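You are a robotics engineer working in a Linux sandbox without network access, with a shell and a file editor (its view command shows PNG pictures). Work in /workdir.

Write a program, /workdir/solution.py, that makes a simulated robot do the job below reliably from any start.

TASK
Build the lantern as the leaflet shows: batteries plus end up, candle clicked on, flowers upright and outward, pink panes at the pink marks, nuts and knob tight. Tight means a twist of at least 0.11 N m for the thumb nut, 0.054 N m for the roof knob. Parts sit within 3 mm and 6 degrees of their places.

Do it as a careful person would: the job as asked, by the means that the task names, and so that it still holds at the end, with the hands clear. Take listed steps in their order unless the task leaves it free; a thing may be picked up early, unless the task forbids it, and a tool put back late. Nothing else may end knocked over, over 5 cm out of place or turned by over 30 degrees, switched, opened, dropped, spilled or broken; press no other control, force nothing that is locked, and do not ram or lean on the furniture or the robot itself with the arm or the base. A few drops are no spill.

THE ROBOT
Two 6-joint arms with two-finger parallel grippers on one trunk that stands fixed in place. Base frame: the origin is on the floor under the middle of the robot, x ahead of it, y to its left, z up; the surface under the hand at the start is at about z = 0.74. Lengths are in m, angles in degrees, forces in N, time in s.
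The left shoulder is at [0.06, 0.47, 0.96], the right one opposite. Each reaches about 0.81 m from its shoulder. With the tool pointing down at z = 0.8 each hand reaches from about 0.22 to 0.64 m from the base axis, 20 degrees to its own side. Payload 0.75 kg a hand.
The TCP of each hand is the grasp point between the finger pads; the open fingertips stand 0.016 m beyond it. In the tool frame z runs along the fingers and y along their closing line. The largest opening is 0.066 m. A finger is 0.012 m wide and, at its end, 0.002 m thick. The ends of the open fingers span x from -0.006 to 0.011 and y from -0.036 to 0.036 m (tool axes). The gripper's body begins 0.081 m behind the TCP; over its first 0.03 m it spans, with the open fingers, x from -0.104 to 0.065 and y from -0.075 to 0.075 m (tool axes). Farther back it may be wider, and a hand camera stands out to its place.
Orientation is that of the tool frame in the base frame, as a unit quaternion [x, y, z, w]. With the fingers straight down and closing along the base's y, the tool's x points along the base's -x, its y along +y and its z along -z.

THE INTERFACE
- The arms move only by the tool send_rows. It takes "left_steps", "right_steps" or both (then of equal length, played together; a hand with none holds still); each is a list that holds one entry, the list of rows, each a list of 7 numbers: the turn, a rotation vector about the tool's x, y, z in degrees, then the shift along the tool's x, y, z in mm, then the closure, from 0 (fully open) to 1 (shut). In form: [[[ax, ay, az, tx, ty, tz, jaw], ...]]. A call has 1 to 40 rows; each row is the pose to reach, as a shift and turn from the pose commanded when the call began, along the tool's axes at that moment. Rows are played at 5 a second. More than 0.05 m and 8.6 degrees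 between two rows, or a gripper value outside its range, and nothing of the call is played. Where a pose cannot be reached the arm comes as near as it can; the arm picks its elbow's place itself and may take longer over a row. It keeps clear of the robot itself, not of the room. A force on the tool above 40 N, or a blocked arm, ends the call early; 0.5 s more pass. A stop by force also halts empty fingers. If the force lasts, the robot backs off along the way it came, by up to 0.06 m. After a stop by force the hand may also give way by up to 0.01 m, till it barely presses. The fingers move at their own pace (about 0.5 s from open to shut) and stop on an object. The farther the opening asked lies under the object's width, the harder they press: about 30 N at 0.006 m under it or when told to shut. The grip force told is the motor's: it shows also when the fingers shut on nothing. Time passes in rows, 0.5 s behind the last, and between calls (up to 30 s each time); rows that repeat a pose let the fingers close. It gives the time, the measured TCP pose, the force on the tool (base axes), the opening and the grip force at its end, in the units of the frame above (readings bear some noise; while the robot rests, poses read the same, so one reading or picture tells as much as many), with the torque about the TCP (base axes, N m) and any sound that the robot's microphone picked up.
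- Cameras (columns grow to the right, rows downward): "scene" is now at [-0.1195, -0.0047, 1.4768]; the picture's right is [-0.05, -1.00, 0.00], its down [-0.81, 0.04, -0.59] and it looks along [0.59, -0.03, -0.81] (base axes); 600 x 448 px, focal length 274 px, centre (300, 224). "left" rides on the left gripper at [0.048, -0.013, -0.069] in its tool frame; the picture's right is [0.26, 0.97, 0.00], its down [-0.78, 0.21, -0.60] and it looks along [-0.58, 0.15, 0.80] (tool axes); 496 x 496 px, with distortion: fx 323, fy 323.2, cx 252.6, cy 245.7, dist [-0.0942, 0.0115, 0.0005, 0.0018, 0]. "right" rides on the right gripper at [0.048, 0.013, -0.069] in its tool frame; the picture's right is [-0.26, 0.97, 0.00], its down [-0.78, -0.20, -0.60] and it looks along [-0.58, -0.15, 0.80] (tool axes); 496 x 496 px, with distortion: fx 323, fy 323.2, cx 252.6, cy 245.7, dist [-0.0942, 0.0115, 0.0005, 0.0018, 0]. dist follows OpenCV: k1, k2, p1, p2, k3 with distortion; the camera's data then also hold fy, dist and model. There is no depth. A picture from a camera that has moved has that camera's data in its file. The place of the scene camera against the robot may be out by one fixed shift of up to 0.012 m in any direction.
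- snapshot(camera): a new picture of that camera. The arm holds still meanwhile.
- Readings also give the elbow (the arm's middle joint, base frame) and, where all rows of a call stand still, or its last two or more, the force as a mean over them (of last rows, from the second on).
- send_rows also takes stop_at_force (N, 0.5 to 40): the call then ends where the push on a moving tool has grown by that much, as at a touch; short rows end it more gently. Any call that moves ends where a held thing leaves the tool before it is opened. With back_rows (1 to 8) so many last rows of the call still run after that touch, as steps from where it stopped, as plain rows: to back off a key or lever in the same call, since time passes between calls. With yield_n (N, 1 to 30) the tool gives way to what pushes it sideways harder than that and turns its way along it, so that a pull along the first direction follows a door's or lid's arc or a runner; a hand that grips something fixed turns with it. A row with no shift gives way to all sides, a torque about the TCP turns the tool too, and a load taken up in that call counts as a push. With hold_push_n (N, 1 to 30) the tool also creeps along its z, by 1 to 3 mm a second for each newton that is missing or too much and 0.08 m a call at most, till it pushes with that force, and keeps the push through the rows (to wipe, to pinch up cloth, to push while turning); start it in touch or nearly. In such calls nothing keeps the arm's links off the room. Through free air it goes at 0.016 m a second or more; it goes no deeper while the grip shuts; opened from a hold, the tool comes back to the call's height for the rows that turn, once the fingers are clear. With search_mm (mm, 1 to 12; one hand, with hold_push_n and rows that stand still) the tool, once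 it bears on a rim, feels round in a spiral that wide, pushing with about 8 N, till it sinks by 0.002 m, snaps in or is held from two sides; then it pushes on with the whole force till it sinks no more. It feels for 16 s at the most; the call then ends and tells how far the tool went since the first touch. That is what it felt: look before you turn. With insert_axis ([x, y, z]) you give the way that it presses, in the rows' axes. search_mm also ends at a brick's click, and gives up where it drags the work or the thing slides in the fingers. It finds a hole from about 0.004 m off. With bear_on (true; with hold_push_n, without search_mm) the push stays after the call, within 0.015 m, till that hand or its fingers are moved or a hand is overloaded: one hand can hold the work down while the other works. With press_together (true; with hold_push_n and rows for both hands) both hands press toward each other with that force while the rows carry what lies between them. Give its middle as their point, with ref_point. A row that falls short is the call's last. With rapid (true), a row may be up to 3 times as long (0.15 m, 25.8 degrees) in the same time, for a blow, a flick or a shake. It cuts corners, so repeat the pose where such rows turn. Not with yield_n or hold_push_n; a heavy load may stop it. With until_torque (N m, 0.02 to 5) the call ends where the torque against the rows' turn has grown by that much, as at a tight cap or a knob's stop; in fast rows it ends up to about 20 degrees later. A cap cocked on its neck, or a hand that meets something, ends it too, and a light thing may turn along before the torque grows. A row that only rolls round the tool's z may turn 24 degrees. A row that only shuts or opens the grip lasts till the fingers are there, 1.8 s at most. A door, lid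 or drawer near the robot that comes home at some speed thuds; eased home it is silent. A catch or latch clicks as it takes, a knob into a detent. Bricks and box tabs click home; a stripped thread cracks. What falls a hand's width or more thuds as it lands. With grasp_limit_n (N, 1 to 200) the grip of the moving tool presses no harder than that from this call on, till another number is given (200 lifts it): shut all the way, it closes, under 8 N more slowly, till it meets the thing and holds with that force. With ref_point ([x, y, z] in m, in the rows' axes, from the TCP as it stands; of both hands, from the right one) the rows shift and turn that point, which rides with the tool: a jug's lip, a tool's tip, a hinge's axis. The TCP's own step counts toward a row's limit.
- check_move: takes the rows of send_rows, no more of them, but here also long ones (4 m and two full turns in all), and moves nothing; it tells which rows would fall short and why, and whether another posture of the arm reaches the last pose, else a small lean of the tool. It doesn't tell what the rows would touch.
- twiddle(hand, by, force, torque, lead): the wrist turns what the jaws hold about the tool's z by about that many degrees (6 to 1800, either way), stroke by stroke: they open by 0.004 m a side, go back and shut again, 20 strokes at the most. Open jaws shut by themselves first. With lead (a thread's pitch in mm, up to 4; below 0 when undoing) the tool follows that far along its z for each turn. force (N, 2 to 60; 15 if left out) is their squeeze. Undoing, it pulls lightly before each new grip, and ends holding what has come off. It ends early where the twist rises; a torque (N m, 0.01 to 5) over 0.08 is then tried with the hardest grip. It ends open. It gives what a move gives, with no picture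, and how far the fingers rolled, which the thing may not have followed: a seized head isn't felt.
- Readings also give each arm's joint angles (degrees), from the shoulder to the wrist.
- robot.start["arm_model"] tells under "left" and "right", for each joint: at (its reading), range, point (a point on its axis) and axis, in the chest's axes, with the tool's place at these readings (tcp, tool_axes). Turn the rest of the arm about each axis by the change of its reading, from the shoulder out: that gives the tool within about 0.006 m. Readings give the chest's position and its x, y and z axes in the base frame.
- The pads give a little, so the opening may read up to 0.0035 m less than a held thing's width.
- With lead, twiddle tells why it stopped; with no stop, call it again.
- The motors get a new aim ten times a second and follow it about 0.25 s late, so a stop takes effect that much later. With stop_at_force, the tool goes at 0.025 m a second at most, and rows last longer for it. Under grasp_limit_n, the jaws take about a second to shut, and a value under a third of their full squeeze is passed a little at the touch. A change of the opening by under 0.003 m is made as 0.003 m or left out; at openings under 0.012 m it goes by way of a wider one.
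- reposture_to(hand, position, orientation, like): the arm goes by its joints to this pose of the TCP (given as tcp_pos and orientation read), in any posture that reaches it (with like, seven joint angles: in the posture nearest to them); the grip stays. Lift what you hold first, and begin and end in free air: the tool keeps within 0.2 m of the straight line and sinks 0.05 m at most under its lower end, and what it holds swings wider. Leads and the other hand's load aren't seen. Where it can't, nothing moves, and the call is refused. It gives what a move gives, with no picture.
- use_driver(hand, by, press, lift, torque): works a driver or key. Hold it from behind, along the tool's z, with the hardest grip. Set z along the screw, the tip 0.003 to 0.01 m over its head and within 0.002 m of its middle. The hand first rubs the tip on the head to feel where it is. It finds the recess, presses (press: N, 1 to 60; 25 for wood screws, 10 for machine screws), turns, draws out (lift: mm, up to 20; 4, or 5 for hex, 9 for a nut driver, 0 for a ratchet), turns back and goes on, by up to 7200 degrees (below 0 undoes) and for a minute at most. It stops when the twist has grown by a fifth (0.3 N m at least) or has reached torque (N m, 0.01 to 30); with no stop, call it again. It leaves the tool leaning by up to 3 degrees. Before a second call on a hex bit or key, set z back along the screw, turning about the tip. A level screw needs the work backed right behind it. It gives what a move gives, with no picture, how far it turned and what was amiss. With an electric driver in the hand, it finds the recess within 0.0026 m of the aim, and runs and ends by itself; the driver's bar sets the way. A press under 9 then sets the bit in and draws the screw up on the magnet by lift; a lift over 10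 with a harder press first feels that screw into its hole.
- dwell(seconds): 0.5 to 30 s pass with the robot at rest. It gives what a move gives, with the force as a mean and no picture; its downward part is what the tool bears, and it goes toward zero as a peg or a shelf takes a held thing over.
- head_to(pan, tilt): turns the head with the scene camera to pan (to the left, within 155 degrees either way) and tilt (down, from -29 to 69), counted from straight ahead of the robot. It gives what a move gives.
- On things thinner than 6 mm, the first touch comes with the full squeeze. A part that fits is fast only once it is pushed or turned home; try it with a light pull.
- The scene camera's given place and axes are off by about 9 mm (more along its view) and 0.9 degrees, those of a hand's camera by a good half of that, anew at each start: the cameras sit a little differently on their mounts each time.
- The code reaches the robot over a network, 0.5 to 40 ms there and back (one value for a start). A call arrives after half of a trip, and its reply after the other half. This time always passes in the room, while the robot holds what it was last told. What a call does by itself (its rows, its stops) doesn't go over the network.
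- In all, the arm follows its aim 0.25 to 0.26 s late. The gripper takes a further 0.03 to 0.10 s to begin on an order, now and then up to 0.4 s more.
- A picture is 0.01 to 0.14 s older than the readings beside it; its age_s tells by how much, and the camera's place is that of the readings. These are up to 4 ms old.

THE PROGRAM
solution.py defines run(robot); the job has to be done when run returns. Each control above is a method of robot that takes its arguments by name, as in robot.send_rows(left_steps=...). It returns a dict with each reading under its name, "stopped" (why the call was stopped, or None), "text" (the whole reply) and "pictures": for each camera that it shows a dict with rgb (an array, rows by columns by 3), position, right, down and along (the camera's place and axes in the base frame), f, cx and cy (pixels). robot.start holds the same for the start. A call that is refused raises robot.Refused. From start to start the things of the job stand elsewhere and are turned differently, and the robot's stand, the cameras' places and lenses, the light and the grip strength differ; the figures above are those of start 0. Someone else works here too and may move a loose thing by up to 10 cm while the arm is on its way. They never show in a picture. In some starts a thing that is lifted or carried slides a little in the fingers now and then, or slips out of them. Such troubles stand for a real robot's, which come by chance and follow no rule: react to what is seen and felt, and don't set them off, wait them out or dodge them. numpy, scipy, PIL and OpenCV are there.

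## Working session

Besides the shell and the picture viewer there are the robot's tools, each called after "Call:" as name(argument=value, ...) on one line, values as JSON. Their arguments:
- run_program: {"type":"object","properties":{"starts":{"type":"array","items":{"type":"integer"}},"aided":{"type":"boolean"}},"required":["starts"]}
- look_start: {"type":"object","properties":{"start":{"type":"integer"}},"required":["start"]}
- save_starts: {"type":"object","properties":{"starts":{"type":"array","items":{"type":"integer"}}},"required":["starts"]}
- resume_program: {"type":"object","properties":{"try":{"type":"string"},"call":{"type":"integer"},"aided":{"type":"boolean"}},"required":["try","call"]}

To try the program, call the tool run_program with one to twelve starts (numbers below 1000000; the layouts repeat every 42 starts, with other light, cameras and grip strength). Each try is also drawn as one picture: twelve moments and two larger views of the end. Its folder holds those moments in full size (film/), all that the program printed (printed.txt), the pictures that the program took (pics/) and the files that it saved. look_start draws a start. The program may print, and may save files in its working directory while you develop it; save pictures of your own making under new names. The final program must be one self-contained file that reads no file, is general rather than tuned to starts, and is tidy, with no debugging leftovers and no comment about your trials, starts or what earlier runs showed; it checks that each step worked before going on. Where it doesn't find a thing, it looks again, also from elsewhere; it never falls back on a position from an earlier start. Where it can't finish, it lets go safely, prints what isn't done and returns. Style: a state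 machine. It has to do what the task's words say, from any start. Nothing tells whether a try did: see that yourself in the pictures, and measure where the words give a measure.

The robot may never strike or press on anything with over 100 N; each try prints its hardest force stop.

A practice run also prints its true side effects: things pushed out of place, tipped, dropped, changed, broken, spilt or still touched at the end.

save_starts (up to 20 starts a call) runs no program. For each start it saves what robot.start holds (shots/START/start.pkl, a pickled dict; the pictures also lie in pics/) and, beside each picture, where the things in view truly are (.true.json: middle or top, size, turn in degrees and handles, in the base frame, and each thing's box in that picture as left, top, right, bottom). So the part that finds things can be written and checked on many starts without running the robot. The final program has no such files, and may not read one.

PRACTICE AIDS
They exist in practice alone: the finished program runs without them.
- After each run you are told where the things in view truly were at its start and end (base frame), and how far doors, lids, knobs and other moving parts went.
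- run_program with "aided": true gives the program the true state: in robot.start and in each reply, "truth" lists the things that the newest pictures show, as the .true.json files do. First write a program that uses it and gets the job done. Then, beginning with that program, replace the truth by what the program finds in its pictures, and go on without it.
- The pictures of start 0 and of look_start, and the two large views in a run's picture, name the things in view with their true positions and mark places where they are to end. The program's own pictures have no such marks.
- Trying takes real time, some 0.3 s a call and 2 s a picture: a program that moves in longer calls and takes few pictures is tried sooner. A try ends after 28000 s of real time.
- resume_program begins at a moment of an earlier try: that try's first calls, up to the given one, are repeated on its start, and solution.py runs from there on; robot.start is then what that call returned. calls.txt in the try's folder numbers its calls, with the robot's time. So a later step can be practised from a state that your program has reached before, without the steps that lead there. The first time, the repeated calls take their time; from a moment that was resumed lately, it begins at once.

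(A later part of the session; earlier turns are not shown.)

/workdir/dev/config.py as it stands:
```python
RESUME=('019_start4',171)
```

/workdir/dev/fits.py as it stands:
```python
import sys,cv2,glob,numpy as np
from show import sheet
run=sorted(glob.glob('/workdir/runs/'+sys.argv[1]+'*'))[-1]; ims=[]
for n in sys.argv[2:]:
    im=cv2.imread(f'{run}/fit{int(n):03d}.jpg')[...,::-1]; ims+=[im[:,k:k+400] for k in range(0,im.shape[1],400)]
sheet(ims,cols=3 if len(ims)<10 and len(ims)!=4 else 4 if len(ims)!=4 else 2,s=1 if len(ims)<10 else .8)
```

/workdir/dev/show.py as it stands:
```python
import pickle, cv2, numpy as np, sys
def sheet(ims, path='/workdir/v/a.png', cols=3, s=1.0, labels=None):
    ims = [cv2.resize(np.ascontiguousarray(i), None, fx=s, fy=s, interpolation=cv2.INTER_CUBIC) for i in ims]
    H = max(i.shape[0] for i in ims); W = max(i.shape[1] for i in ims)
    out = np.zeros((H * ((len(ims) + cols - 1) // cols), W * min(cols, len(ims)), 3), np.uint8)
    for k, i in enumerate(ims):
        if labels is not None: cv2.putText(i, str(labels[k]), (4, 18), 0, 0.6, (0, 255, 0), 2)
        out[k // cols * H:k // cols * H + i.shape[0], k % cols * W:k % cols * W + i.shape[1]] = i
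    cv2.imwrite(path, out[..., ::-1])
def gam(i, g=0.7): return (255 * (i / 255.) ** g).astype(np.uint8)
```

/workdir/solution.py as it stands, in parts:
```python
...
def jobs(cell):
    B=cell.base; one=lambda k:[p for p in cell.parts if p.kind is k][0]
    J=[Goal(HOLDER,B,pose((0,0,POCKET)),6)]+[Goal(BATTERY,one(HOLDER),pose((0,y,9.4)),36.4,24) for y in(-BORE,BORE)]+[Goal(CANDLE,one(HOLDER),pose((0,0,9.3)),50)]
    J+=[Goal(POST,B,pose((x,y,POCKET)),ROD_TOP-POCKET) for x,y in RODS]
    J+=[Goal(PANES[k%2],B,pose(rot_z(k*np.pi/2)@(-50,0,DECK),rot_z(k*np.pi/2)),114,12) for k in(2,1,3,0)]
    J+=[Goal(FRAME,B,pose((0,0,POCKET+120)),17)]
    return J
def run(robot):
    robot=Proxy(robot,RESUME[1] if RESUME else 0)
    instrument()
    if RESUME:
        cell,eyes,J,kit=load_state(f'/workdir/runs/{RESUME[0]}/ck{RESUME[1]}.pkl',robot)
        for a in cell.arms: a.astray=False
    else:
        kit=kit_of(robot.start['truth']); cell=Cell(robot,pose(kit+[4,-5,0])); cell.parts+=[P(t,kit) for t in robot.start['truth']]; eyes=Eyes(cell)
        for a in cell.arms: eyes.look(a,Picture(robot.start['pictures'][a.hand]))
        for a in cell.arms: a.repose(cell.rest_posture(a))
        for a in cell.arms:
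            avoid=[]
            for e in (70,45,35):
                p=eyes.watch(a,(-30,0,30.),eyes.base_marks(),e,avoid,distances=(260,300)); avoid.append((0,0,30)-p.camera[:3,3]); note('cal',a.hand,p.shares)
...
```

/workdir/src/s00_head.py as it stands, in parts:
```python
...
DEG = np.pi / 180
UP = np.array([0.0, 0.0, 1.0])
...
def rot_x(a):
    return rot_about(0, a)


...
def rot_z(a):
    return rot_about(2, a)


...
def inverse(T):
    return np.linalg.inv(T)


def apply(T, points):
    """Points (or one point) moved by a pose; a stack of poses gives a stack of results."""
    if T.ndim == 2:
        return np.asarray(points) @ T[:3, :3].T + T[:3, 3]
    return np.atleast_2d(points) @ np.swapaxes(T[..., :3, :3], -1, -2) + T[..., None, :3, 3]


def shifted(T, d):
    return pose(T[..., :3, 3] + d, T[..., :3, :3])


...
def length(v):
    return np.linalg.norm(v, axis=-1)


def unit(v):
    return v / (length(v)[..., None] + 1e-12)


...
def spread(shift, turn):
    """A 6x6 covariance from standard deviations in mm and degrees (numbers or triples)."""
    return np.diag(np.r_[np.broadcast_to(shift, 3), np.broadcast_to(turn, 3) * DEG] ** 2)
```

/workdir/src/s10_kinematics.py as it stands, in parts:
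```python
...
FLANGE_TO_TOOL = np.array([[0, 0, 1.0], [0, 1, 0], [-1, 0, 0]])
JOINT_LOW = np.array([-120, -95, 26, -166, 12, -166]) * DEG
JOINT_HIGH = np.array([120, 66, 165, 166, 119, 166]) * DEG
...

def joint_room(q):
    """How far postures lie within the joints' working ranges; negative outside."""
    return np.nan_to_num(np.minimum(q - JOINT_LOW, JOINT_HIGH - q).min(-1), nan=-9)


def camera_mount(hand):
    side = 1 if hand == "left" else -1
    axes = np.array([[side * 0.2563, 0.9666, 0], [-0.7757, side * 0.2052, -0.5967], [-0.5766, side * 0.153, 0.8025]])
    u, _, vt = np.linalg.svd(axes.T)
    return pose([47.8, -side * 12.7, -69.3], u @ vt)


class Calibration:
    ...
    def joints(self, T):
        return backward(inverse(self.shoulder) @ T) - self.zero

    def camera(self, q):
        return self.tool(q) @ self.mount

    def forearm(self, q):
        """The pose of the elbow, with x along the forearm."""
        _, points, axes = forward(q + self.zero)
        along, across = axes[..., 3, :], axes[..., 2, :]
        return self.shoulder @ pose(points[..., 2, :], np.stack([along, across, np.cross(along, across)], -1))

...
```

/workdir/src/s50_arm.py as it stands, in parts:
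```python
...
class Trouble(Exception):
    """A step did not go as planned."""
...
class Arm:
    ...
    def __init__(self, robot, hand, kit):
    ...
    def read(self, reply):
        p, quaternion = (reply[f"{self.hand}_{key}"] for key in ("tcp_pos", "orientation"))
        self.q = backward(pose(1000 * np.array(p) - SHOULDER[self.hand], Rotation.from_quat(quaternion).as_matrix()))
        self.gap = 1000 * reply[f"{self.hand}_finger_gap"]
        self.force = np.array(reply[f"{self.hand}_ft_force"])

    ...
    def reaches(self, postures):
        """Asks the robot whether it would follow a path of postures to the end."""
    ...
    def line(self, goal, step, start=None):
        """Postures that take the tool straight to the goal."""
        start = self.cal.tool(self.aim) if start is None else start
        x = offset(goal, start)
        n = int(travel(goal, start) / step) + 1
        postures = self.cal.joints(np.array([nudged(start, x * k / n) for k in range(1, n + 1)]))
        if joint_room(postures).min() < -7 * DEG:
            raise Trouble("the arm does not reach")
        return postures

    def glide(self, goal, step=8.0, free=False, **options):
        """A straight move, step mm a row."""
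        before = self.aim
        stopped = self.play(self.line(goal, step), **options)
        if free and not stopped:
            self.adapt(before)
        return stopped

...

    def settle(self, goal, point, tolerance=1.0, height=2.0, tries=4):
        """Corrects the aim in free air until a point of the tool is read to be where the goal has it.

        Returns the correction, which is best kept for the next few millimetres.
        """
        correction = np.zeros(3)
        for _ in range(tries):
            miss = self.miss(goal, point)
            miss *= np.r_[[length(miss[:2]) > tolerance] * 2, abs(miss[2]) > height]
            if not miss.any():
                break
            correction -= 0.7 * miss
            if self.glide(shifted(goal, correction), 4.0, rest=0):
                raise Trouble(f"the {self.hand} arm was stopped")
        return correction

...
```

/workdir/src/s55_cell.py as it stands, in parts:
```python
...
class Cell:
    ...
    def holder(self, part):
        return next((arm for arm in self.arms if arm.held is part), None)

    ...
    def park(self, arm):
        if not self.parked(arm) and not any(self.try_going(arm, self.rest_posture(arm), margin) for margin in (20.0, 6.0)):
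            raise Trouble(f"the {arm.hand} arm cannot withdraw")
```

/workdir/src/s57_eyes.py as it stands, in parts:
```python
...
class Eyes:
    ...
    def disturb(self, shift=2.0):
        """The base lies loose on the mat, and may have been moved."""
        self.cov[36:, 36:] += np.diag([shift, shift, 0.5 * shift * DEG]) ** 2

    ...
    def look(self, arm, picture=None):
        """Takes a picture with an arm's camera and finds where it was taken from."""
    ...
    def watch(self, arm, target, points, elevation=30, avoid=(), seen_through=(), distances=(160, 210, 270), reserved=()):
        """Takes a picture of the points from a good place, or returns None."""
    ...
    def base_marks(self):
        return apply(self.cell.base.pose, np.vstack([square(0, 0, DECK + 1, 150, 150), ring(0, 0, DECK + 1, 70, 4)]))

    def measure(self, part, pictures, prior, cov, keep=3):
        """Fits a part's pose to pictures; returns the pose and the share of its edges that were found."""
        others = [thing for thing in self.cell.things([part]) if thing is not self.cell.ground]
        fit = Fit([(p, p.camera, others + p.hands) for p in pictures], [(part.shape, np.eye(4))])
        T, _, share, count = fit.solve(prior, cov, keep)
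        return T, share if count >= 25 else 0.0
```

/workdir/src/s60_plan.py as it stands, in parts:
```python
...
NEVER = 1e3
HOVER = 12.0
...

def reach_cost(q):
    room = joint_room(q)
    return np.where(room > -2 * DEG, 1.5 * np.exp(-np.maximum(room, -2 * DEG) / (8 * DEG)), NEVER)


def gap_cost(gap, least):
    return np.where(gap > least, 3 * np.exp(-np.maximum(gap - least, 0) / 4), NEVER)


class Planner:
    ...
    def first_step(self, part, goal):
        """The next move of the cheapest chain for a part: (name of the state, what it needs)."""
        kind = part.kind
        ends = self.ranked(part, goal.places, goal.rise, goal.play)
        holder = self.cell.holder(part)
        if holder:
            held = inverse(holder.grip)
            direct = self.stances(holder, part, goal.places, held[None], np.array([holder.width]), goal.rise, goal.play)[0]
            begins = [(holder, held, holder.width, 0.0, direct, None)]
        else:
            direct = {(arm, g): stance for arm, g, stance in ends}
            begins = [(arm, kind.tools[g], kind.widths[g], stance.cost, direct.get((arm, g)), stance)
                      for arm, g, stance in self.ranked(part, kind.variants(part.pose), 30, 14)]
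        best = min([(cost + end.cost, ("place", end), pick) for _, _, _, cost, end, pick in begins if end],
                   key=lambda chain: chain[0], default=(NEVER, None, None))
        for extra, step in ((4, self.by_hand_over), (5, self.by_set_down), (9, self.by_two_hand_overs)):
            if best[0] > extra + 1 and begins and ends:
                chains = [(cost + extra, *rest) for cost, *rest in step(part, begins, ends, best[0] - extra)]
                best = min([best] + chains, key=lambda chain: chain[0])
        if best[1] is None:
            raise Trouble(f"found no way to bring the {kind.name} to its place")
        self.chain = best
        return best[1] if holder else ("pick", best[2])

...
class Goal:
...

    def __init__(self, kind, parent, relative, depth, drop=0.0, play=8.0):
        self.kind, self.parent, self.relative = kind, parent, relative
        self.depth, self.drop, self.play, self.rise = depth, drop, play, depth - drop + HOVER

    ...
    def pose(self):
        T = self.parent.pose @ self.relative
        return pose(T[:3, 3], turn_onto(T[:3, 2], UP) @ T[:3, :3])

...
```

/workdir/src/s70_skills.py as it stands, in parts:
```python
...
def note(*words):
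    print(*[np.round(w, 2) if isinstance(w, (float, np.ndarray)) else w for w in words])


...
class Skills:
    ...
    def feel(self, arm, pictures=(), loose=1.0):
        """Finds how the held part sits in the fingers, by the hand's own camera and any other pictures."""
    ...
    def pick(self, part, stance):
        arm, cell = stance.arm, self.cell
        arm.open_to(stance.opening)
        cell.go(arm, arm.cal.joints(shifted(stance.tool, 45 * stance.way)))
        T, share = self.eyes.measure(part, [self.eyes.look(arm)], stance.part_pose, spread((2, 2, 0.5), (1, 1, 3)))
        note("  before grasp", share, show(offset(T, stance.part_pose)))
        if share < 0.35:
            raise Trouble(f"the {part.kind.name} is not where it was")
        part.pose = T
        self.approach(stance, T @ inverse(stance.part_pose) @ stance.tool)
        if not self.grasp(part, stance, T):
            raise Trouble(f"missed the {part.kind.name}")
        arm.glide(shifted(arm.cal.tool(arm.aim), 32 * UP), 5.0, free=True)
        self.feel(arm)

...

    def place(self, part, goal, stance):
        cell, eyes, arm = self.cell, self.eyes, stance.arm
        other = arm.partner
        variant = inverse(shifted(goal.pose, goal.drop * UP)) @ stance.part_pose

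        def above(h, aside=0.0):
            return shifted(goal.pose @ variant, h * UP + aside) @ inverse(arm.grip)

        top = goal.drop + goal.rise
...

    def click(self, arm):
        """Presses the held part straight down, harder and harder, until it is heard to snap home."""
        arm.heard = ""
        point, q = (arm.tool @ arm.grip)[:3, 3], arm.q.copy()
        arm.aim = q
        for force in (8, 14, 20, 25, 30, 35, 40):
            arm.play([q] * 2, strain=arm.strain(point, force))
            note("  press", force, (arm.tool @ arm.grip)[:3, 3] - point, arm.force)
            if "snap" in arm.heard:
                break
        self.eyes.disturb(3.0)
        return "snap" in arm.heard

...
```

Call:
resume_program(try="019_start4", call=171, aided=true)

```text
start 4: the program crashed; ended at 897 s after 385 calls; force stops 0; side effects: lan pane1 is still touched; picture: runs/022_start4/film.png
truly, at the start (base frame, m): battery holder middle [0.405, -0.15, 0.774], turned -90.0 degrees; battery middle [0.605, -0.13, 0.765], turned 124.0 degrees; battery middle [0.415, -0.339, 0.776], turned -174.0 degrees; corner post middle [0.545, 0.15, 0.811], turned -90.0 degrees; corner post middle [0.545, 0.21, 0.811], turned -90.0 degrees; corner post middle [0.545, 0.27, 0.811], turned -90.0 degrees; corner post middle [0.545, 0.33, 0.811], turned -90.0 degrees; pink flower pane middle [0.553, -0.18, 0.807], turned -90.0 degrees; blue flower pane middle [0.553, -0.31, 0.807], turned -90.0 degrees; pink flower pane middle [0.483, -0.18, 0.807], turned -90.0 degrees; blue flower pane middle [0.483, -0.31, 0.807], turned -90.0 degrees; top frame middle [0.39, 0.3, 0.768], turned -90.0 degrees; lantern roof middle [0.312, 0.159, 0.778],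 turned -95.0 degrees; candle middle [0.405, -0.245, 0.793], turned 90.0 degrees; thumb nut middle [0.326, -0.091, 0.757], turned -140.0 degrees; thumb nut middle [0.261, -0.213, 0.746], turned 106.0 degrees
truly, at the end (base frame, m): battery holder middle [0.479, 0.001, 0.79], turned 90.0 degrees; corner post middle [0.53, 0.05, 0.827], turned -91.0 degrees; corner post middle [0.53, -0.05, 0.827], turned 90.0 degrees; corner post middle [0.43, 0.05, 0.827], turned -90.0 degrees; corner post middle [0.43, -0.049, 0.827], turned -89.0 degrees; pink flower pane middle [0.552, -0.18, 0.807], turned -90.0 degrees; blue flower pane middle [0.465, 0.047, 0.944], turned 179.0 degrees; pink flower pane middle [0.53, 0.0, 0.829], turned 90.0 degrees; blue flower pane middle [0.48, -0.05, 0.829], turned 0.0 degrees; top frame middle [0.39, 0.3, 0.768], turned -90.0 degrees; lantern roof middle [0.312, 0.159, 0.778], turned -95.0 degrees; candle middle [0.479, 0.001, 0.819], turned 165.0 degrees; thumb nut middle [0.326, -0.091, 0.757], turned -140.0 degrees; thumb nut middle [0.261, -0.213, 0.746], turned 106.0 degrees; thumb nut middle [0.318, -0.276, 0.757], turned -95.0 degrees; thumb nut middle [0.262, -0.328, 0.746], turned 171.0 degrees
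t 39 12.0
  in hand 0.58 [-0.15 -0.09  0.04  0.12 -0.09  0.  ] [{False: None, True: None}, {False: 0.72, True: 0.67}] [ 0.46  0.29 -0.38]
  approach miss [0.06 0.67 0.55]
  gap 1.8 of 3.0
  in hand 0.62 [-1.31  0.01  0.65 -0.05  0.95  0.13] [{False: 0.41, True: None}, {False: None, True: None}] [ 0.46  0.29 -0.38]
blue pane hand_over call 491 fit 41 6.63
  in hand 0.59 [ 0.21 -0.18  0.26 -0.02 -0.11 -0.28] [{False: 0.58, True: None}, {False: None, True: None}] [ 0.46  0.29 -0.38]
  approach miss [-0.8  -0.02 -0.87]
  gap 1.8 of 3.0
  in hand 0.67 [-0.9  -0.15  0.31 -0.03 -0.67 -0.11] [{False: None, True: None}, {False: 0.77, True: 0.63}] [ 0.42  0.3  -0.37]
blue pane place call 507 fit 43 2.81
  in hand 0.59 [-0.02  0.12 -0.39  0.06  1.8  -0.16] [{False: None, True: None}, {False: 0.76, True: 0.63}] [ 0.43  0.31 -0.39]
  hover miss [ 8.13 -3.53 12.11] [-14.88   3.89  -0.  ]
  entered [-2.67 -2.72 11.9 ]
  entered [-0.52  0.22 10.83]
  entered [2.93 0.29 8.72]
  in hand 0.65 [-2.62 -0.4  -0.86  0.87 12.8   0.31] [{False: None, True: None}, {False: 0.76, True: 0.62}] [ 0.67  0.49 -0.54]
  hover miss [ 2.16 -0.5   7.94] [-2.52 -2.7  -0.  ]
  entered [ 1.75 -1.37  7.39]
  entered [ 2.   -1.5   7.57]
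  entered [ 2.18 -1.47  7.72]
  in hand 0.68 [-4.    0.22 -0.41 -0.84 13.07  0.37] [{False: None, True: None}, {False: 0.77, True: 0.63}] [ 0.53  0.56 -0.5 ]
  hover miss [ 6.57 -2.71  7.51] [-9.91  3.74 -0.  ]
  entered [ 5.19 -3.34  6.66]
  entered [ 4.42 -4.06  7.13]
  entered [ 4.19 -3.63  7.25]
  in hand 0.67 [-3.55 -0.42  0.35  0.52 13.35 -0.07] [{False: None, True: None}, {False: 0.77, True: 0.62}] [ 0.32  0.63 -0.44]
  hover miss [ 7.55 -5.62  2.79] [-9.35  3.64 -0.  ]
  entered [-2.06 -3.84 -3.39]
Traceback (most recent call last):
  File "solution.py", line 38, in run
    sk.place(part,goal,x)
    ~~~~~~~~^^^^^^^^^^^^^
  File "/workdir/src/s70_skills.py", line 138, in place
    arm.glide(above(goal.drop - 4), 5.0)
    ~~~~~~~~~^^^^^^^^^^^^^^^^^^^^^^^^^^^
  File "/workdir/src/s50_arm.py", line 155, in glide
    stopped = self.play(self.line(goal, step), **options)
                        ~~~~~~~~~^^^^^^^^^^^^
  File "/workdir/src/s50_arm.py", line 149, in line
    raise Trouble("the arm does not reach")
s50_arm.Trouble: the arm does not reach
```

```bash
cd /workdir; head -84 runs/022_start4/printed.txt | grep -v "approach miss\|gap " | cut -c1-130; ls runs/022_start4/ck*
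```

```text
corner post pick call 171 fit 0 0.52
  before grasp 0.93 [-0.4   0.51 -1.55  0.13  0.12  0.09]
  in hand 0.88 [-0.11  0.12  0.42  0.52 -0.17  0.48] [{False: None, True: None}] [ 0.41 -0.08 -0.46]
corner post place call 181 fit 2 0.38
  in hand 0.77 [ 0.03  0.29  0.23  0.06  0.02 -0.22] [{False: None, True: 0.62}, {False: 0.71, True: 0.64}] [ 0.43  0.07 -0.48]
  hover miss [ 0.17 -0.64  3.01] [ 2.23 -0.26  0.  ]
  entered [ 0.96 -0.59 -6.67]
  down [ 1.38 -0.25 -1.1 ]
  seated 0.74 [ 0.47 -0.22 -0.3  -0.01  0.07 -0.23] base [ 0.52 -0.28 -0.63]
  truth [(array([-49.,  50.,  76.]), 0)]
corner post pick call 202 fit 4 0.62
  before grasp 0.9 [ 0.92  0.23 -0.84 -0.21 -0.09  0.25]
  in hand 0.67 [-0.52  0.35  0.96 -0.04 -0.24  0.17] [{False: 0.88, True: 0.69}] [ 0.5  -0.33 -0.67]
corner post place call 212 fit 6 0.53
  in hand 0.69 [ 0.5  -0.25 -1.13  0.89  0.3  -0.07] [{False: 0.65, True: 0.75}, {False: None, True: 0.63}] [ 0.5  -0.13 -0.66]
  hover miss [0.28 0.73 6.06] [ 1.3  -1.26  0.  ]
  entered [ 1.17 -0.16 -6.51]
  down [ 1.39 -0.16  0.07]
  seated 0.76 [ 0.06 -0.24 -0.58  0.08 -0.16 -0.52] base [ 0.63  0.41 -0.63]
  truth [(array([-50., -50.,  76.]), 0)]
pink pane pick call 230 fit 8 5.95
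  before grasp 0.47 [ 2.36  0.    0.01 -0.13 -2.34 -0.13]
  in hand 0.59 [ 0.03 -0.54  1.53 -0.05 -0.47 -0.2 ] [{False: None, True: None}] [ 0.74  0.33 -0.61]
pink pane hand_over call 241 fit 10 5.39
  in hand 0.51 [ 1.88  0.2  -1.98 -0.1   1.99  0.57] [{False: 0.67, True: 0.7}, {False: None, True: None}] [ 0.75  0.24 -0.61]
  in hand 0.66 [-0.44  0.14  1.34 -0.08 -1.82 -0.22] [{False: None, True: None}, {False: None, True: 0.68}] [ 0.75  0.2  -0.61]
pink pane place call 257 fit 12 0.8
  in hand 0.69 [-0.19  0.12  0.59  0.09  0.44  0.  ] [{False: None, True: None}, {False: None, True: 0.68}] [ 0.7   0.19 -0.62]
  hover miss [ 0.29 -0.56  4.21] [ 0.55 -0.54  0.  ]
  entered [-1.61  0.37 -9.3 ]
  down [-1.13  0.63  6.86]
  seated 0.78 [ 0.02 -0.26  0.37  0.13  0.12 -0.21] base [ 0.99  0.31 -0.68]
  truth [(array([50., -1., 79.]), 1)]
blue pane pick call 276 fit 14 0.43
  before grasp 0.65 [ 2.14 -2.43  0.06 -0.56 -2.33  0.13]
  in hand 0.64 [-0.45 -0.44  0.47 -0.09  0.01  0.01] [{False: None, True: None}] [ 0.99  0.31 -0.68]
blue pane place call 285 fit 16 0.26
  in hand 0.67 [ 0.53  0.34 -1.18  0.05  1.04  0.25] [{False: None, True: None}, {False: 0.7, True: 0.74}] [ 0.88  0.61 -0.62]
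  hover miss [-0.48 -0.17  5.16] [1.63 0.73 0.  ]
  entered [ 2.3  -0.35  0.06]
  entered [ 1.88  0.04 -0.96]
  entered [ 1.47 -0.04 -1.03]
  in hand 0.71 [-0.02 -0.07  0.16 -0.05 -0.3   0.03] [{False: None, True: None}, {False: 0.7, True: 0.75}] [ 0.87  0.85 -0.52]
  hover miss [-0.34 -0.5   3.52] [ 1.4  -1.42  0.  ]
  entered [ 1.82 -2.25 -0.66]
  entered [ 2.69 -0.36 -0.43]
  entered [ 0.74 -1.36 -0.94]
  in hand 0.7 [ 0.16  0.09 -0.36  0.12 -0.31  0.  ] [{False: None, True: None}, {False: 0.7, True: 0.77}] [ 0.95  0.87 -0.53]
  hover miss [ 3.05 -0.85  4.91] [ 1.81 -0.13  0.  ]
  entered [ 2.88  0.76 -0.12]
  entered [ 1.67 -1.51 -0.6 ]
  entered [-2.14  0.69 -0.78]
  in hand 0.69 [ 1.91 -0.13  2.73 -0.16 -0.55 -0.08] [{False: None, True: None}, {False: 0.68, True: 0.76}] [ 1.18  0.98 -0.36]
  hover miss [0.15 0.64 3.92] [ 0.93 -0.43  0.  ]
  entered [-0.75  0.68 -5.69]
  down [0.4  0.15 9.36]
  seated 0.89 [-0.01 -0.49 -0.52 -0.2   0.09 -0.29] base [ 1.11  0.37 -0.4 ]
  truth [(array([  1., -50.,  78.]), 0)]
blue pane pick call 334 fit 21 2.59
  before grasp 0.77 [ 5.86 -0.3   0.19 -0.88 -2.56 -4.38]
  in hand 0.62 [-0.15 -0.53 -2.32 -0.18 -0.78  0.18] [{False: 0.74, True: 0.58}] [ 0.99  0.24 -0.44]
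blue pane hand_over call 343 fit 23 12.09
  in hand 0.6 [-0.51  0.3   0.06  0.12 -1.15 -0.39] [{False: None, True: None}, {False: 0.71, True: 0.67}] [ 0.93  0.28 -0.43]
  in hand 0.62 [-1.26  0.01  0.95 -0.11  0.66 -0.03] [{False: 0.37, True: None}, {False: None, True: None}] [ 0.93  0.28 -0.43]
blue pane hand_over call 363 fit 25 6.71
  in hand 0.58 [ 0.    0.18  0.06  0.03  0.1  -0.3 ] [{False: 0.62, True: None}, {False: None, True: None}] [ 0.89  0.26 -0.43]
  in hand 0.55 [-0.86 -0.26  0.43  0.2  -1.43 -0.18] [{False: None, True: None}, {False: 0.77, True: 0.69}] [ 0.73  0.29 -0.4 ]
blue pane hand_over call 379 fit 27 12.03
runs/022_start4/ck171.pkl
runs/022_start4/ck202.pkl
runs/022_start4/ck230.pkl
runs/022_start4/ck276.pkl
runs/022_start4/ck334.pkl
```

```bash
cd /workdir/dev; python fits.py 022 8 12 43 44
```

```text
(no output)
```

View /workdir/v/a.png

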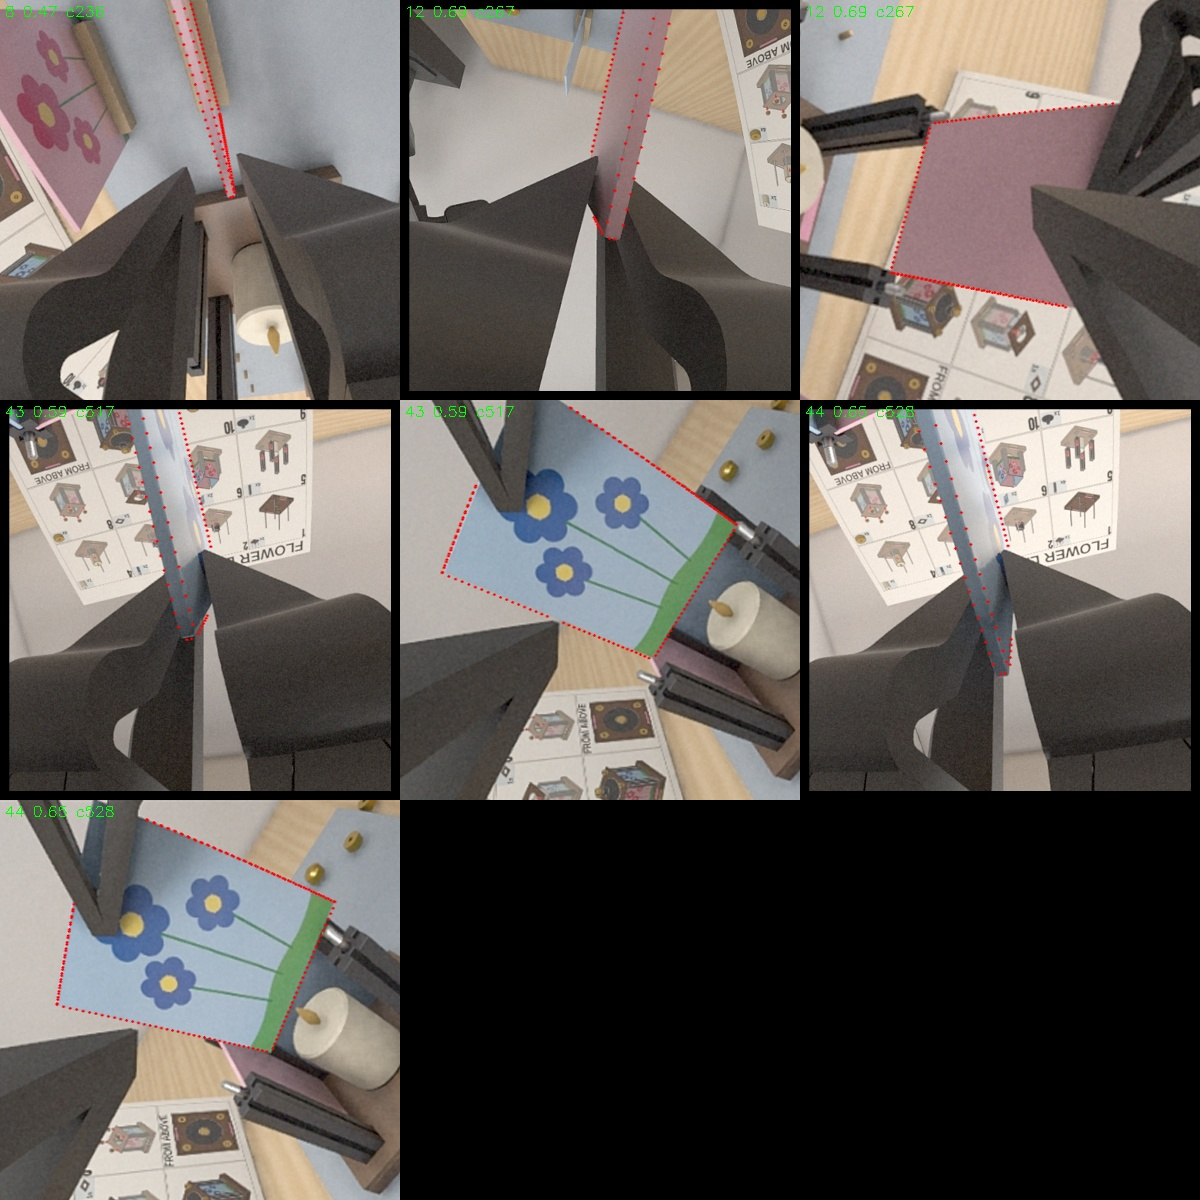

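```bash
cd /workdir; python - <<'EOF'
p='src/s10_kinematics.py'; s=open(p).read()
a=s.index('def joint_room'); b=s.index('def camera_mount')
s=s[:a]+'''def joint_room(q):
    """By what angle the hand may turn before a joint, or the arm's length, is at its end; negative beyond that."""
    stretch = 3.0 * (0.996 - np.cos((q[..., 2] - 0.196) / 2))
    return np.nan_to_num(np.minimum(np.minimum(q - JOINT_LOW, JOINT_HIGH - q).min(-1), stretch), nan=-9)


'''+s[b:]
s=s.replace("JOINT_LOW = np.array([-120, -95, 26,","JOINT_LOW = np.array([-120, -95, 12,")
open(p,'w').write(s)
p='src/s60_plan.py'; s=open(p).read()
a=s.index('def reach_cost'); b=s.index('def gap_cost')
s=s[:a]+'''def reach_cost(q):
    room = joint_room(q)
    return np.where(room > 0, 5 * np.exp(-np.maximum(room, 0) / (3 * DEG)) + np.exp(-np.maximum(room, 0) / (12 * DEG)), NEVER)


'''+s[b:]
s=s.replace('''    def __init__(self, kind, parent, relative, depth, drop=0.0, play=8.0):
        self.kind, self.parent, self.relative = kind, parent, relative
        self.depth, self.drop, self.play, self.rise = depth, drop, play, depth - drop + HOVER''','''    def __init__(self, kind, parent, relative, depth, drop=0.0, play=8.0, hover=HOVER):
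        self.kind, self.parent, self.relative = kind, parent, relative
        self.depth, self.drop, self.play, self.rise = depth, drop, play, depth - drop + hover''')
s=s.replace('''        if best[1] is None:''','''        if holder and direct:
            best = direct.cost, ("place", direct), None
        if best[1] is None:''')
s=s.replace("            if best[0] > extra + 1 and begins and ends:","            if best[0] > extra + 1 and begins and ends and not (holder and direct):")
s=s.replace('''        if holder and direct:
            best = direct.cost, ("place", direct), None
''','')
open(p,'w').write(s)
p='src/s50_arm.py'; s=open(p).read()
s=s.replace("if joint_room(postures).min() < -7 * DEG:","if joint_room(postures).min() < -6 * DEG:")
open(p,'w').write(s)

p='src/s70_skills.py'; s=open(p).read()
a=s.index('    def place('); b=s.index('    def click(')
s=s[:a]+'''    def present(self, goal, stance, above):
        """Brings the held part over its seat and the other camera beside it; returns that camera's picture, or None."""
        cell, arm = self.cell, stance.arm
        top = goal.drop + goal.rise
        cell.go(arm, arm.cal.joints(above(top)))
        mouth = goal.pose[:3, 3] + goal.depth * UP
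        rim = apply(shifted(goal.pose, goal.depth * UP), np.vstack([goal.kind.foot, goal.kind.foot + 14 * UP]))
        way = [above(h) for h in np.linspace(top, goal.drop - 4, 4)]
        way.append(shifted(way[-1], 45 * stance.way))
        postures = arm.cal.joints(np.array(way))
        reserved = [(arm.shape, T) for T in way] + [(FOREARM_SHAPE, T) for T in arm.cal.forearm(postures[::2])]
        side = self.eyes.watch(arm.partner, mouth - 0.2 * (mouth[2] - 60) * UP, np.vstack([rim, self.eyes.base_marks()]), 30,
                               [(mouth - arm.cal.camera(arm.q)[:3, 3]) * (1, 1, 0)], [arm.held], reserved=reserved)
        if side and arm.reaches(postures):
            return side
        cell.park(arm.partner)
        return None

    def seek(self, arm, target, point, aside, sunk=3.0, weights=np.diag([1, 1, 0])):
        """Lowers a point of the held part into the mouth that it has reached at target(0), dragging it over the rim if need be."""
        for drag in range(3):
            arm.glide(shifted(target(aside), -(sunk + 3) * UP) @ inverse(arm.grip), 1.0 if drag else 2.0)
            miss = apply(arm.tool @ arm.grip, point) - apply(target(0 * aside), point)
            note("  entered", miss)
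            if miss[2] < -sunk:
                return aside
            miss = weights @ miss
            aside = aside - unit(miss) * (length(miss) + 1.0)
        return None

    def align(self, arm, T, point, heights):
        """Comes down over the pose T by stages, centring a point of the held part; returns the correction needed."""
        aside = np.zeros(3)
        for h in heights:
            tool = shifted(T, h * UP) @ inverse(arm.grip)
            arm.glide(shifted(tool, 0.5 * aside), 3.0, free=not aside.any())
            aside = arm.settle(tool, apply(arm.grip, point), 0.8 if h == heights[-1] else 1.3, 3.0, correction=0.5 * aside) * (1, 1, 0)
            note("  hover miss", arm.miss(tool, apply(arm.grip, point)), aside)
        return aside

    def enter(self, arm, goal, mouth):
        aside = self.align(arm, mouth, np.zeros(3), [4])
        return self.seek(arm, lambda d: shifted(mouth, d), np.zeros(3), aside, min(3.0, goal.depth / 2, goal.depth - goal.drop)) is not None

    def enter_grooves(self, arm, mouth, side):
        """A pane goes in with one corner first, is pushed to the bottom of that groove, and then gets the other corner in."""
        first, second = np.array([0, -side * 43.5, 0]), np.array([0, side * 43.5, 0])
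        normal, along = mouth[:3, 0], side * mouth[:3, 1]
        weights = np.outer(normal, normal) + 0.3 * np.outer(along, along)
        leaning = shifted(mouth @ pose(first, rot_x(side * 6 * DEG)) @ pose(-first), 1.5 * along)
        aside = self.align(arm, leaning, first, [16, 4])
        aside = self.seek(arm, lambda d: shifted(leaning, d), first, aside, 3.0, weights)
        if aside is None:
            return False
        arm.glide(shifted(leaning, aside - 4 * along - 6 * UP) @ inverse(arm.grip), 1.5)
        level = shifted(mouth @ pose(second, rot_x(side * 2 * DEG)) @ pose(-second), aside - 2 * along)

        def swung(d):
            return shifted(level @ pose(first, rot_z(-side * (d @ normal) / 87)) @ pose(-first), (d @ along) * along)

        return self.seek(arm, swung, second, np.zeros(3), 3.0, weights) is not None

    def place(self, part, goal, stance):
        eyes, arm = self.eyes, stance.arm
        variant = inverse(shifted(goal.pose, goal.drop * UP)) @ stance.part_pose

        def above(h):
            return shifted(goal.pose @ variant, h * UP) @ inverse(arm.grip)

        side = self.present(goal, stance, above)
        for attempt in range(6):
            self.feel(arm, [side])
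            mouth = above(goal.depth) @ arm.grip
            entered = self.enter_grooves(arm, mouth, (-1) ** attempt) if goal.kind in PANES else self.enter(arm, goal, mouth)
            eyes.disturb(1.0)
            if entered and goal.kind in PANES:
                arm.glide(above(goal.depth - 14), 2.0)
                self.feel(arm, [side and eyes.look(arm.partner)])
                entered = apply(arm.tool @ arm.grip, goal.kind.foot)[:, 2].max() < mouth[2, 3] - 4
            if entered:
                break
            arm.glide(above(goal.drop + goal.rise - 4), 4.0)
            side = side and eyes.look(arm.partner)
        else:
            raise Trouble(f"the {part.kind.name} does not go in")
        if goal.drop - 4 < goal.depth - 6:
            arm.glide(above(goal.drop - 4), 5.0)
        note("  down", arm.miss(above(0), arm.grip[:3, 3]))
        eyes.disturb()

'''+s[b:]
s=s.replace("T, share = self.eyes.measure(part, [self.eyes.look(arm)], stance.part_pose, spread((2, 2, 0.5), (1, 1, 3)))","T, share = self.eyes.measure(part, [self.eyes.look(arm)], stance.part_pose, spread((1.5, 1.5, 0.5), (1, 1, 1.5)))")
open(p,'w').write(s)
p='src/s50_arm.py'; s=open(p).read()
s=s.replace("def settle(self, goal, point, tolerance=1.0, height=2.0, tries=4):","def settle(self, goal, point, tolerance=1.0, height=2.0, tries=4, correction=0.0):")
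s=s.replace("        correction = np.zeros(3)\n","        correction = correction + np.zeros(3)\n")
s=s.replace('''            correction -= 0.7 * miss
''','''            correction -= 0.7 * miss
            if length(correction) > 14:
                raise Trouble(f"the {self.hand} hand is held back by something")
''')
open(p,'w').write(s)
p='solution.py'; s=open(p).read()
s=s.replace("114,12) for k","114,12,hover=28) for k")
s=s.replace("        for a in cell.arms: a.astray=False","        J=jobs(cell)[-len(J):]")
open(p,'w').write(s)
EOF
echo "RESUME=('022_start4',230)" > dev/config.py; sed -n 228,231p runs/022_start4/calls.txt
```

```text
228 443.5 s send_rows
229 443.5 s snapshot
230 443.8 s snapshot
231 445.8 s send_rows
```

Call:
resume_program(try="022_start4", call=230, aided=true)

```text
start 4: the program ran to its end; ended at 757 s after 205 calls; force stops 0; side effects: none; picture: runs/023_start4/film.png
truly, at the start (base frame, m): battery holder middle [0.405, -0.15, 0.774], turned -90.0 degrees; battery middle [0.605, -0.13, 0.765], turned 124.0 degrees; battery middle [0.415, -0.339, 0.776], turned -174.0 degrees; corner post middle [0.545, 0.15, 0.811], turned -90.0 degrees; corner post middle [0.545, 0.21, 0.811], turned -90.0 degrees; corner post middle [0.545, 0.27, 0.811], turned -90.0 degrees; corner post middle [0.545, 0.33, 0.811], turned -90.0 degrees; pink flower pane middle [0.553, -0.18, 0.807], turned -90.0 degrees; blue flower pane middle [0.553, -0.31, 0.807], turned -90.0 degrees; pink flower pane middle [0.483, -0.18, 0.807], turned -90.0 degrees; blue flower pane middle [0.483, -0.31, 0.807], turned -90.0 degrees; top frame middle [0.39, 0.3, 0.768], turned -90.0 degrees; lantern roof middle [0.312, 0.159, 0.778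], turned -95.0 degrees; candle middle [0.405, -0.245, 0.793], turned 90.0 degrees; thumb nut middle [0.326, -0.091, 0.757], turned -140.0 degrees; thumb nut middle [0.261, -0.213, 0.746], turned 106.0 degrees
truly, at the end (base frame, m): corner post middle [0.531, 0.05, 0.827], turned -92.0 degrees; corner post middle [0.53, -0.05, 0.827], turned 89.0 degrees; corner post middle [0.431, 0.051, 0.827], turned -91.0 degrees; corner post middle [0.43, -0.05, 0.827], turned -90.0 degrees; pink flower pane middle [0.43, 0.001, 0.829], turned -90.0 degrees; blue flower pane middle [0.48, 0.05, 0.829], turned 180.0 degrees; pink flower pane middle [0.53, 0.0, 0.829], turned 89.0 degrees; blue flower pane middle [0.48, -0.05, 0.829], turned -1.0 degrees; top frame middle [0.48, 0.001, 0.89], turned 0.0 degrees; lantern roof middle [0.312, 0.159, 0.778], turned -95.0 degrees; thumb nut middle [0.326, -0.091, 0.757], turned -140.0 degrees; thumb nut middle [0.261, -0.213, 0.746], turned 106.0 degrees; thumb nut middle [0.318, -0.276, 0.757], turned -95.0 degrees; thumb nut middle [0.262, -0.328, 0.746], turned 171.0 degrees; roof knob middle [0.369, -0.314, 0.76], turned 110.0 degrees; lantern base middle [0.48, 0.0, 0.828], turned -90.0 degrees
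0.73, True: 0.63}] [ 0.81  0.79 -0.51]
blue pane place call 328 fit 14 4.38
  in hand 0.64 [-1.45  0.25 -1.11  0.38  0.69 -1.24] [{False: None, True: None}, {False: 0.79, True: 0.67}] [ 0.87  0.83 -0.54]
  hover miss [0.56 0.57 2.65] [1.51 0.3  0.  ]
  hover miss [ 1.3  -0.81 -1.45] [ 2.23 -0.6   0.  ]
  entered [ 0.91  0.43 -0.7 ]
  entered [ 1.4   0.16 -1.23]
  entered [ 1.27 -0.68 -1.14]
  in hand 0.67 [-0.13 -0.12  0.42  0.2   0.69  0.56] [{False: None, True: None}, {False: 0.78, True: 0.67}] [ 0.98  0.97 -0.61]
  hover miss [-0.34  0.94 -2.63] [ 2.02 -0.91  0.  ]
  hover miss [-0.34 -0.32  2.33] [ 1.01 -0.45 -0.  ]
  entered [-0.84  1.24  0.84]
  entered [ 0.11 -2.18 -9.06]
  entered [-2.79  0.51 -7.91]
  in hand 0.74 [-1.63  0.03 -0.47 -0.67  0.13  0.79] [{False: None, True: None}, {False: 0.79, True: 0.66}] [ 0.59  0.66 -0.59]
  down [ 0.96  0.78 15.57]
  seated 0.72 [-0.35  1.37  2.66 -1.23  0.05  0.07] base [ 0.5   0.86 -0.65]
  truth [(array([ 0., 50., 78.]), 0)]
pink pane pick call 373 fit 18 0.88
  before grasp 0.65 [ 2.11 -0.06 -0.01 -0.3  -2.95  0.02]
  approach miss [0.09 0.46 0.47]
  gap 1.8 of 3.0
  in hand 0.75 [-0.51 -0.47  0.35 -0.02  0.16  0.36] [{False: None, True: 0.68}] [ 0.61  0.11 -0.65]
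pink pane place call 382 fit 20 0.56
  in hand 0.67 [ 0.78  0.28 -1.9   0.02 -0.11  0.16] [{False: 0.62, True: None}, {False: 0.5, True: 0.71}] [ 0.6   0.04 -0.6 ]
  hover miss [-0.44  1.06 -0.29] [-0.24  1.54  0.  ]
  hover miss [ 0.21 -0.35 -1.09] [1.45 0.26 0.  ]
  entered [ 0.65 -0.26 -6.01]
  entered [-1.71  0.48 -6.51]
  in hand 0.6 [ 0.24 -0.14  0.41  0.59 -0.22  0.09] [{False: 0.62, True: None}, {False: 0.51, True: 0.7}] [ 0.41  0.12 -0.56]
  down [-0.56 -0.52  9.01]
  seated 0.85 [-0.55  0.    0.12  0.06 -0.18 -0.  ] base [ 0.61  0.32 -0.48]
  truth [(array([-51.,   1.,  78.]), 0)]
top frame pick call 406 fit 23 1.19
  before grasp 0.78 [ 0.44  0.65 -0.24 -0.05  0.03 -0.09]
  approach miss [0.96 0.07 0.51]
  gap 29.6 of 30.0
  in hand 0.7 [-0.18  0.16 -0.05  0.06  0.05 -0.05] [{False: None, True: 0.68}] [ 0.7   0.28 -0.49]
top frame place call 415 fit 25 0.26
  in hand 0.74 [-0.51  0.29  0.75 -0.22  0.09 -0.1 ] [{False: None, True: None}, {False: None, True: 0.67}] [ 0.76  0.25 -0.5 ]
  hover miss [ 0.42 -0.47 -0.84] [ 1.01 -0.99  0.  ]
  entered [ 1.24 -0.61 -0.46]
  entered [-0.61  0.77 -5.12]
  down [-0.12  0.11  0.44]
  seated 0.69 [-0.62  0.4   0.15 -0.07 -0.07 -0.09] base [ 1.25  0.23 -0.57]
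  truth [(array([  0.,   1., 139.]), 0)]
```

```bash
cd /workdir; head -50 runs/023_start4/printed.txt | grep -v "approach miss\|gap \|in hand" | cut -c1-110; ls runs/023_start4/ck* runs/023_start4/film
cp solution.py dev/sol_seq2.py
```

```text
pink pane pick call 230 fit 0 7.31
  before grasp 0.42 [ 0.3  -0.04  0.   -0.15 -1.27 -0.17]
pink pane hand_over call 241 fit 2 6.42
pink pane place call 255 fit 4 1.61
  hover miss [0.89 0.76 1.81] [ 1.21 -1.59  0.  ]
  hover miss [-0.35 -0.88 -2.7 ] [-0.01 -1.07  0.  ]
  entered [-0.88 -1.1  -4.62]
  entered [-0.58  0.01 -7.72]
  down [-0.68  0.07  8.61]
  seated 0.83 [-0.14  0.68 -0.46 -0.1  -0.26 -0.3 ] base [ 0.78  0.01 -0.67]
  truth [(array([50.,  0., 78.]), 0)]
blue pane pick call 286 fit 7 1.01
  before grasp 0.67 [ 2.26 -1.8   0.15 -0.19 -2.39  0.09]
blue pane place call 295 fit 9 0.74
  hover miss [-0.64  0.12 -0.86] [0.93 0.08 0.  ]
  hover miss [-0.6   0.2  -1.07] [0.47 0.04 0.  ]
  entered [ 0.99 -0.92 -5.89]
  entered [-1.79 -0.04 -8.13]
  down [-1.37  0.55  8.65]
  seated 0.93 [-0.   -0.17 -0.91  0.14  0.29 -0.43] base [ 0.93  1.03 -0.5 ]
  truth [(array([  0., -50.,  78.]), 0)]
blue pane pick call 318 fit 12 5.34
  before grasp 0.71 [ 2.64  0.08  0.02 -0.59 -2.59 -0.12]
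blue pane place call 328 fit 14 4.38
  hover miss [0.56 0.57 2.65] [1.51 0.3  0.  ]
  hover miss [ 1.3  -0.81 -1.45] [ 2.23 -0.6   0.  ]
  entered [ 0.91  0.43 -0.7 ]
  entered [ 1.4   0.16 -1.23]
  entered [ 1.27 -0.68 -1.14]
  hover miss [-0.34  0.94 -2.63] [ 2.02 -0.91  0.  ]
  hover miss [-0.34 -0.32  2.33] [ 1.01 -0.45 -0.  ]
runs/023_start4/ck230.pkl
runs/023_start4/ck286.pkl
runs/023_start4/ck318.pkl
runs/023_start4/ck373.pkl
runs/023_start4/ck406.pkl
runs/023_start4/ck435.pkl

runs/023_start4/film:
00_340s.png
01_358s.png
02_404s.png
03_428s.png
04_454s.png
05_506s.png
06_535s.png
07_597s.png
08_630s.png
09_664s.png
10_740s.png
11_757s.png
```

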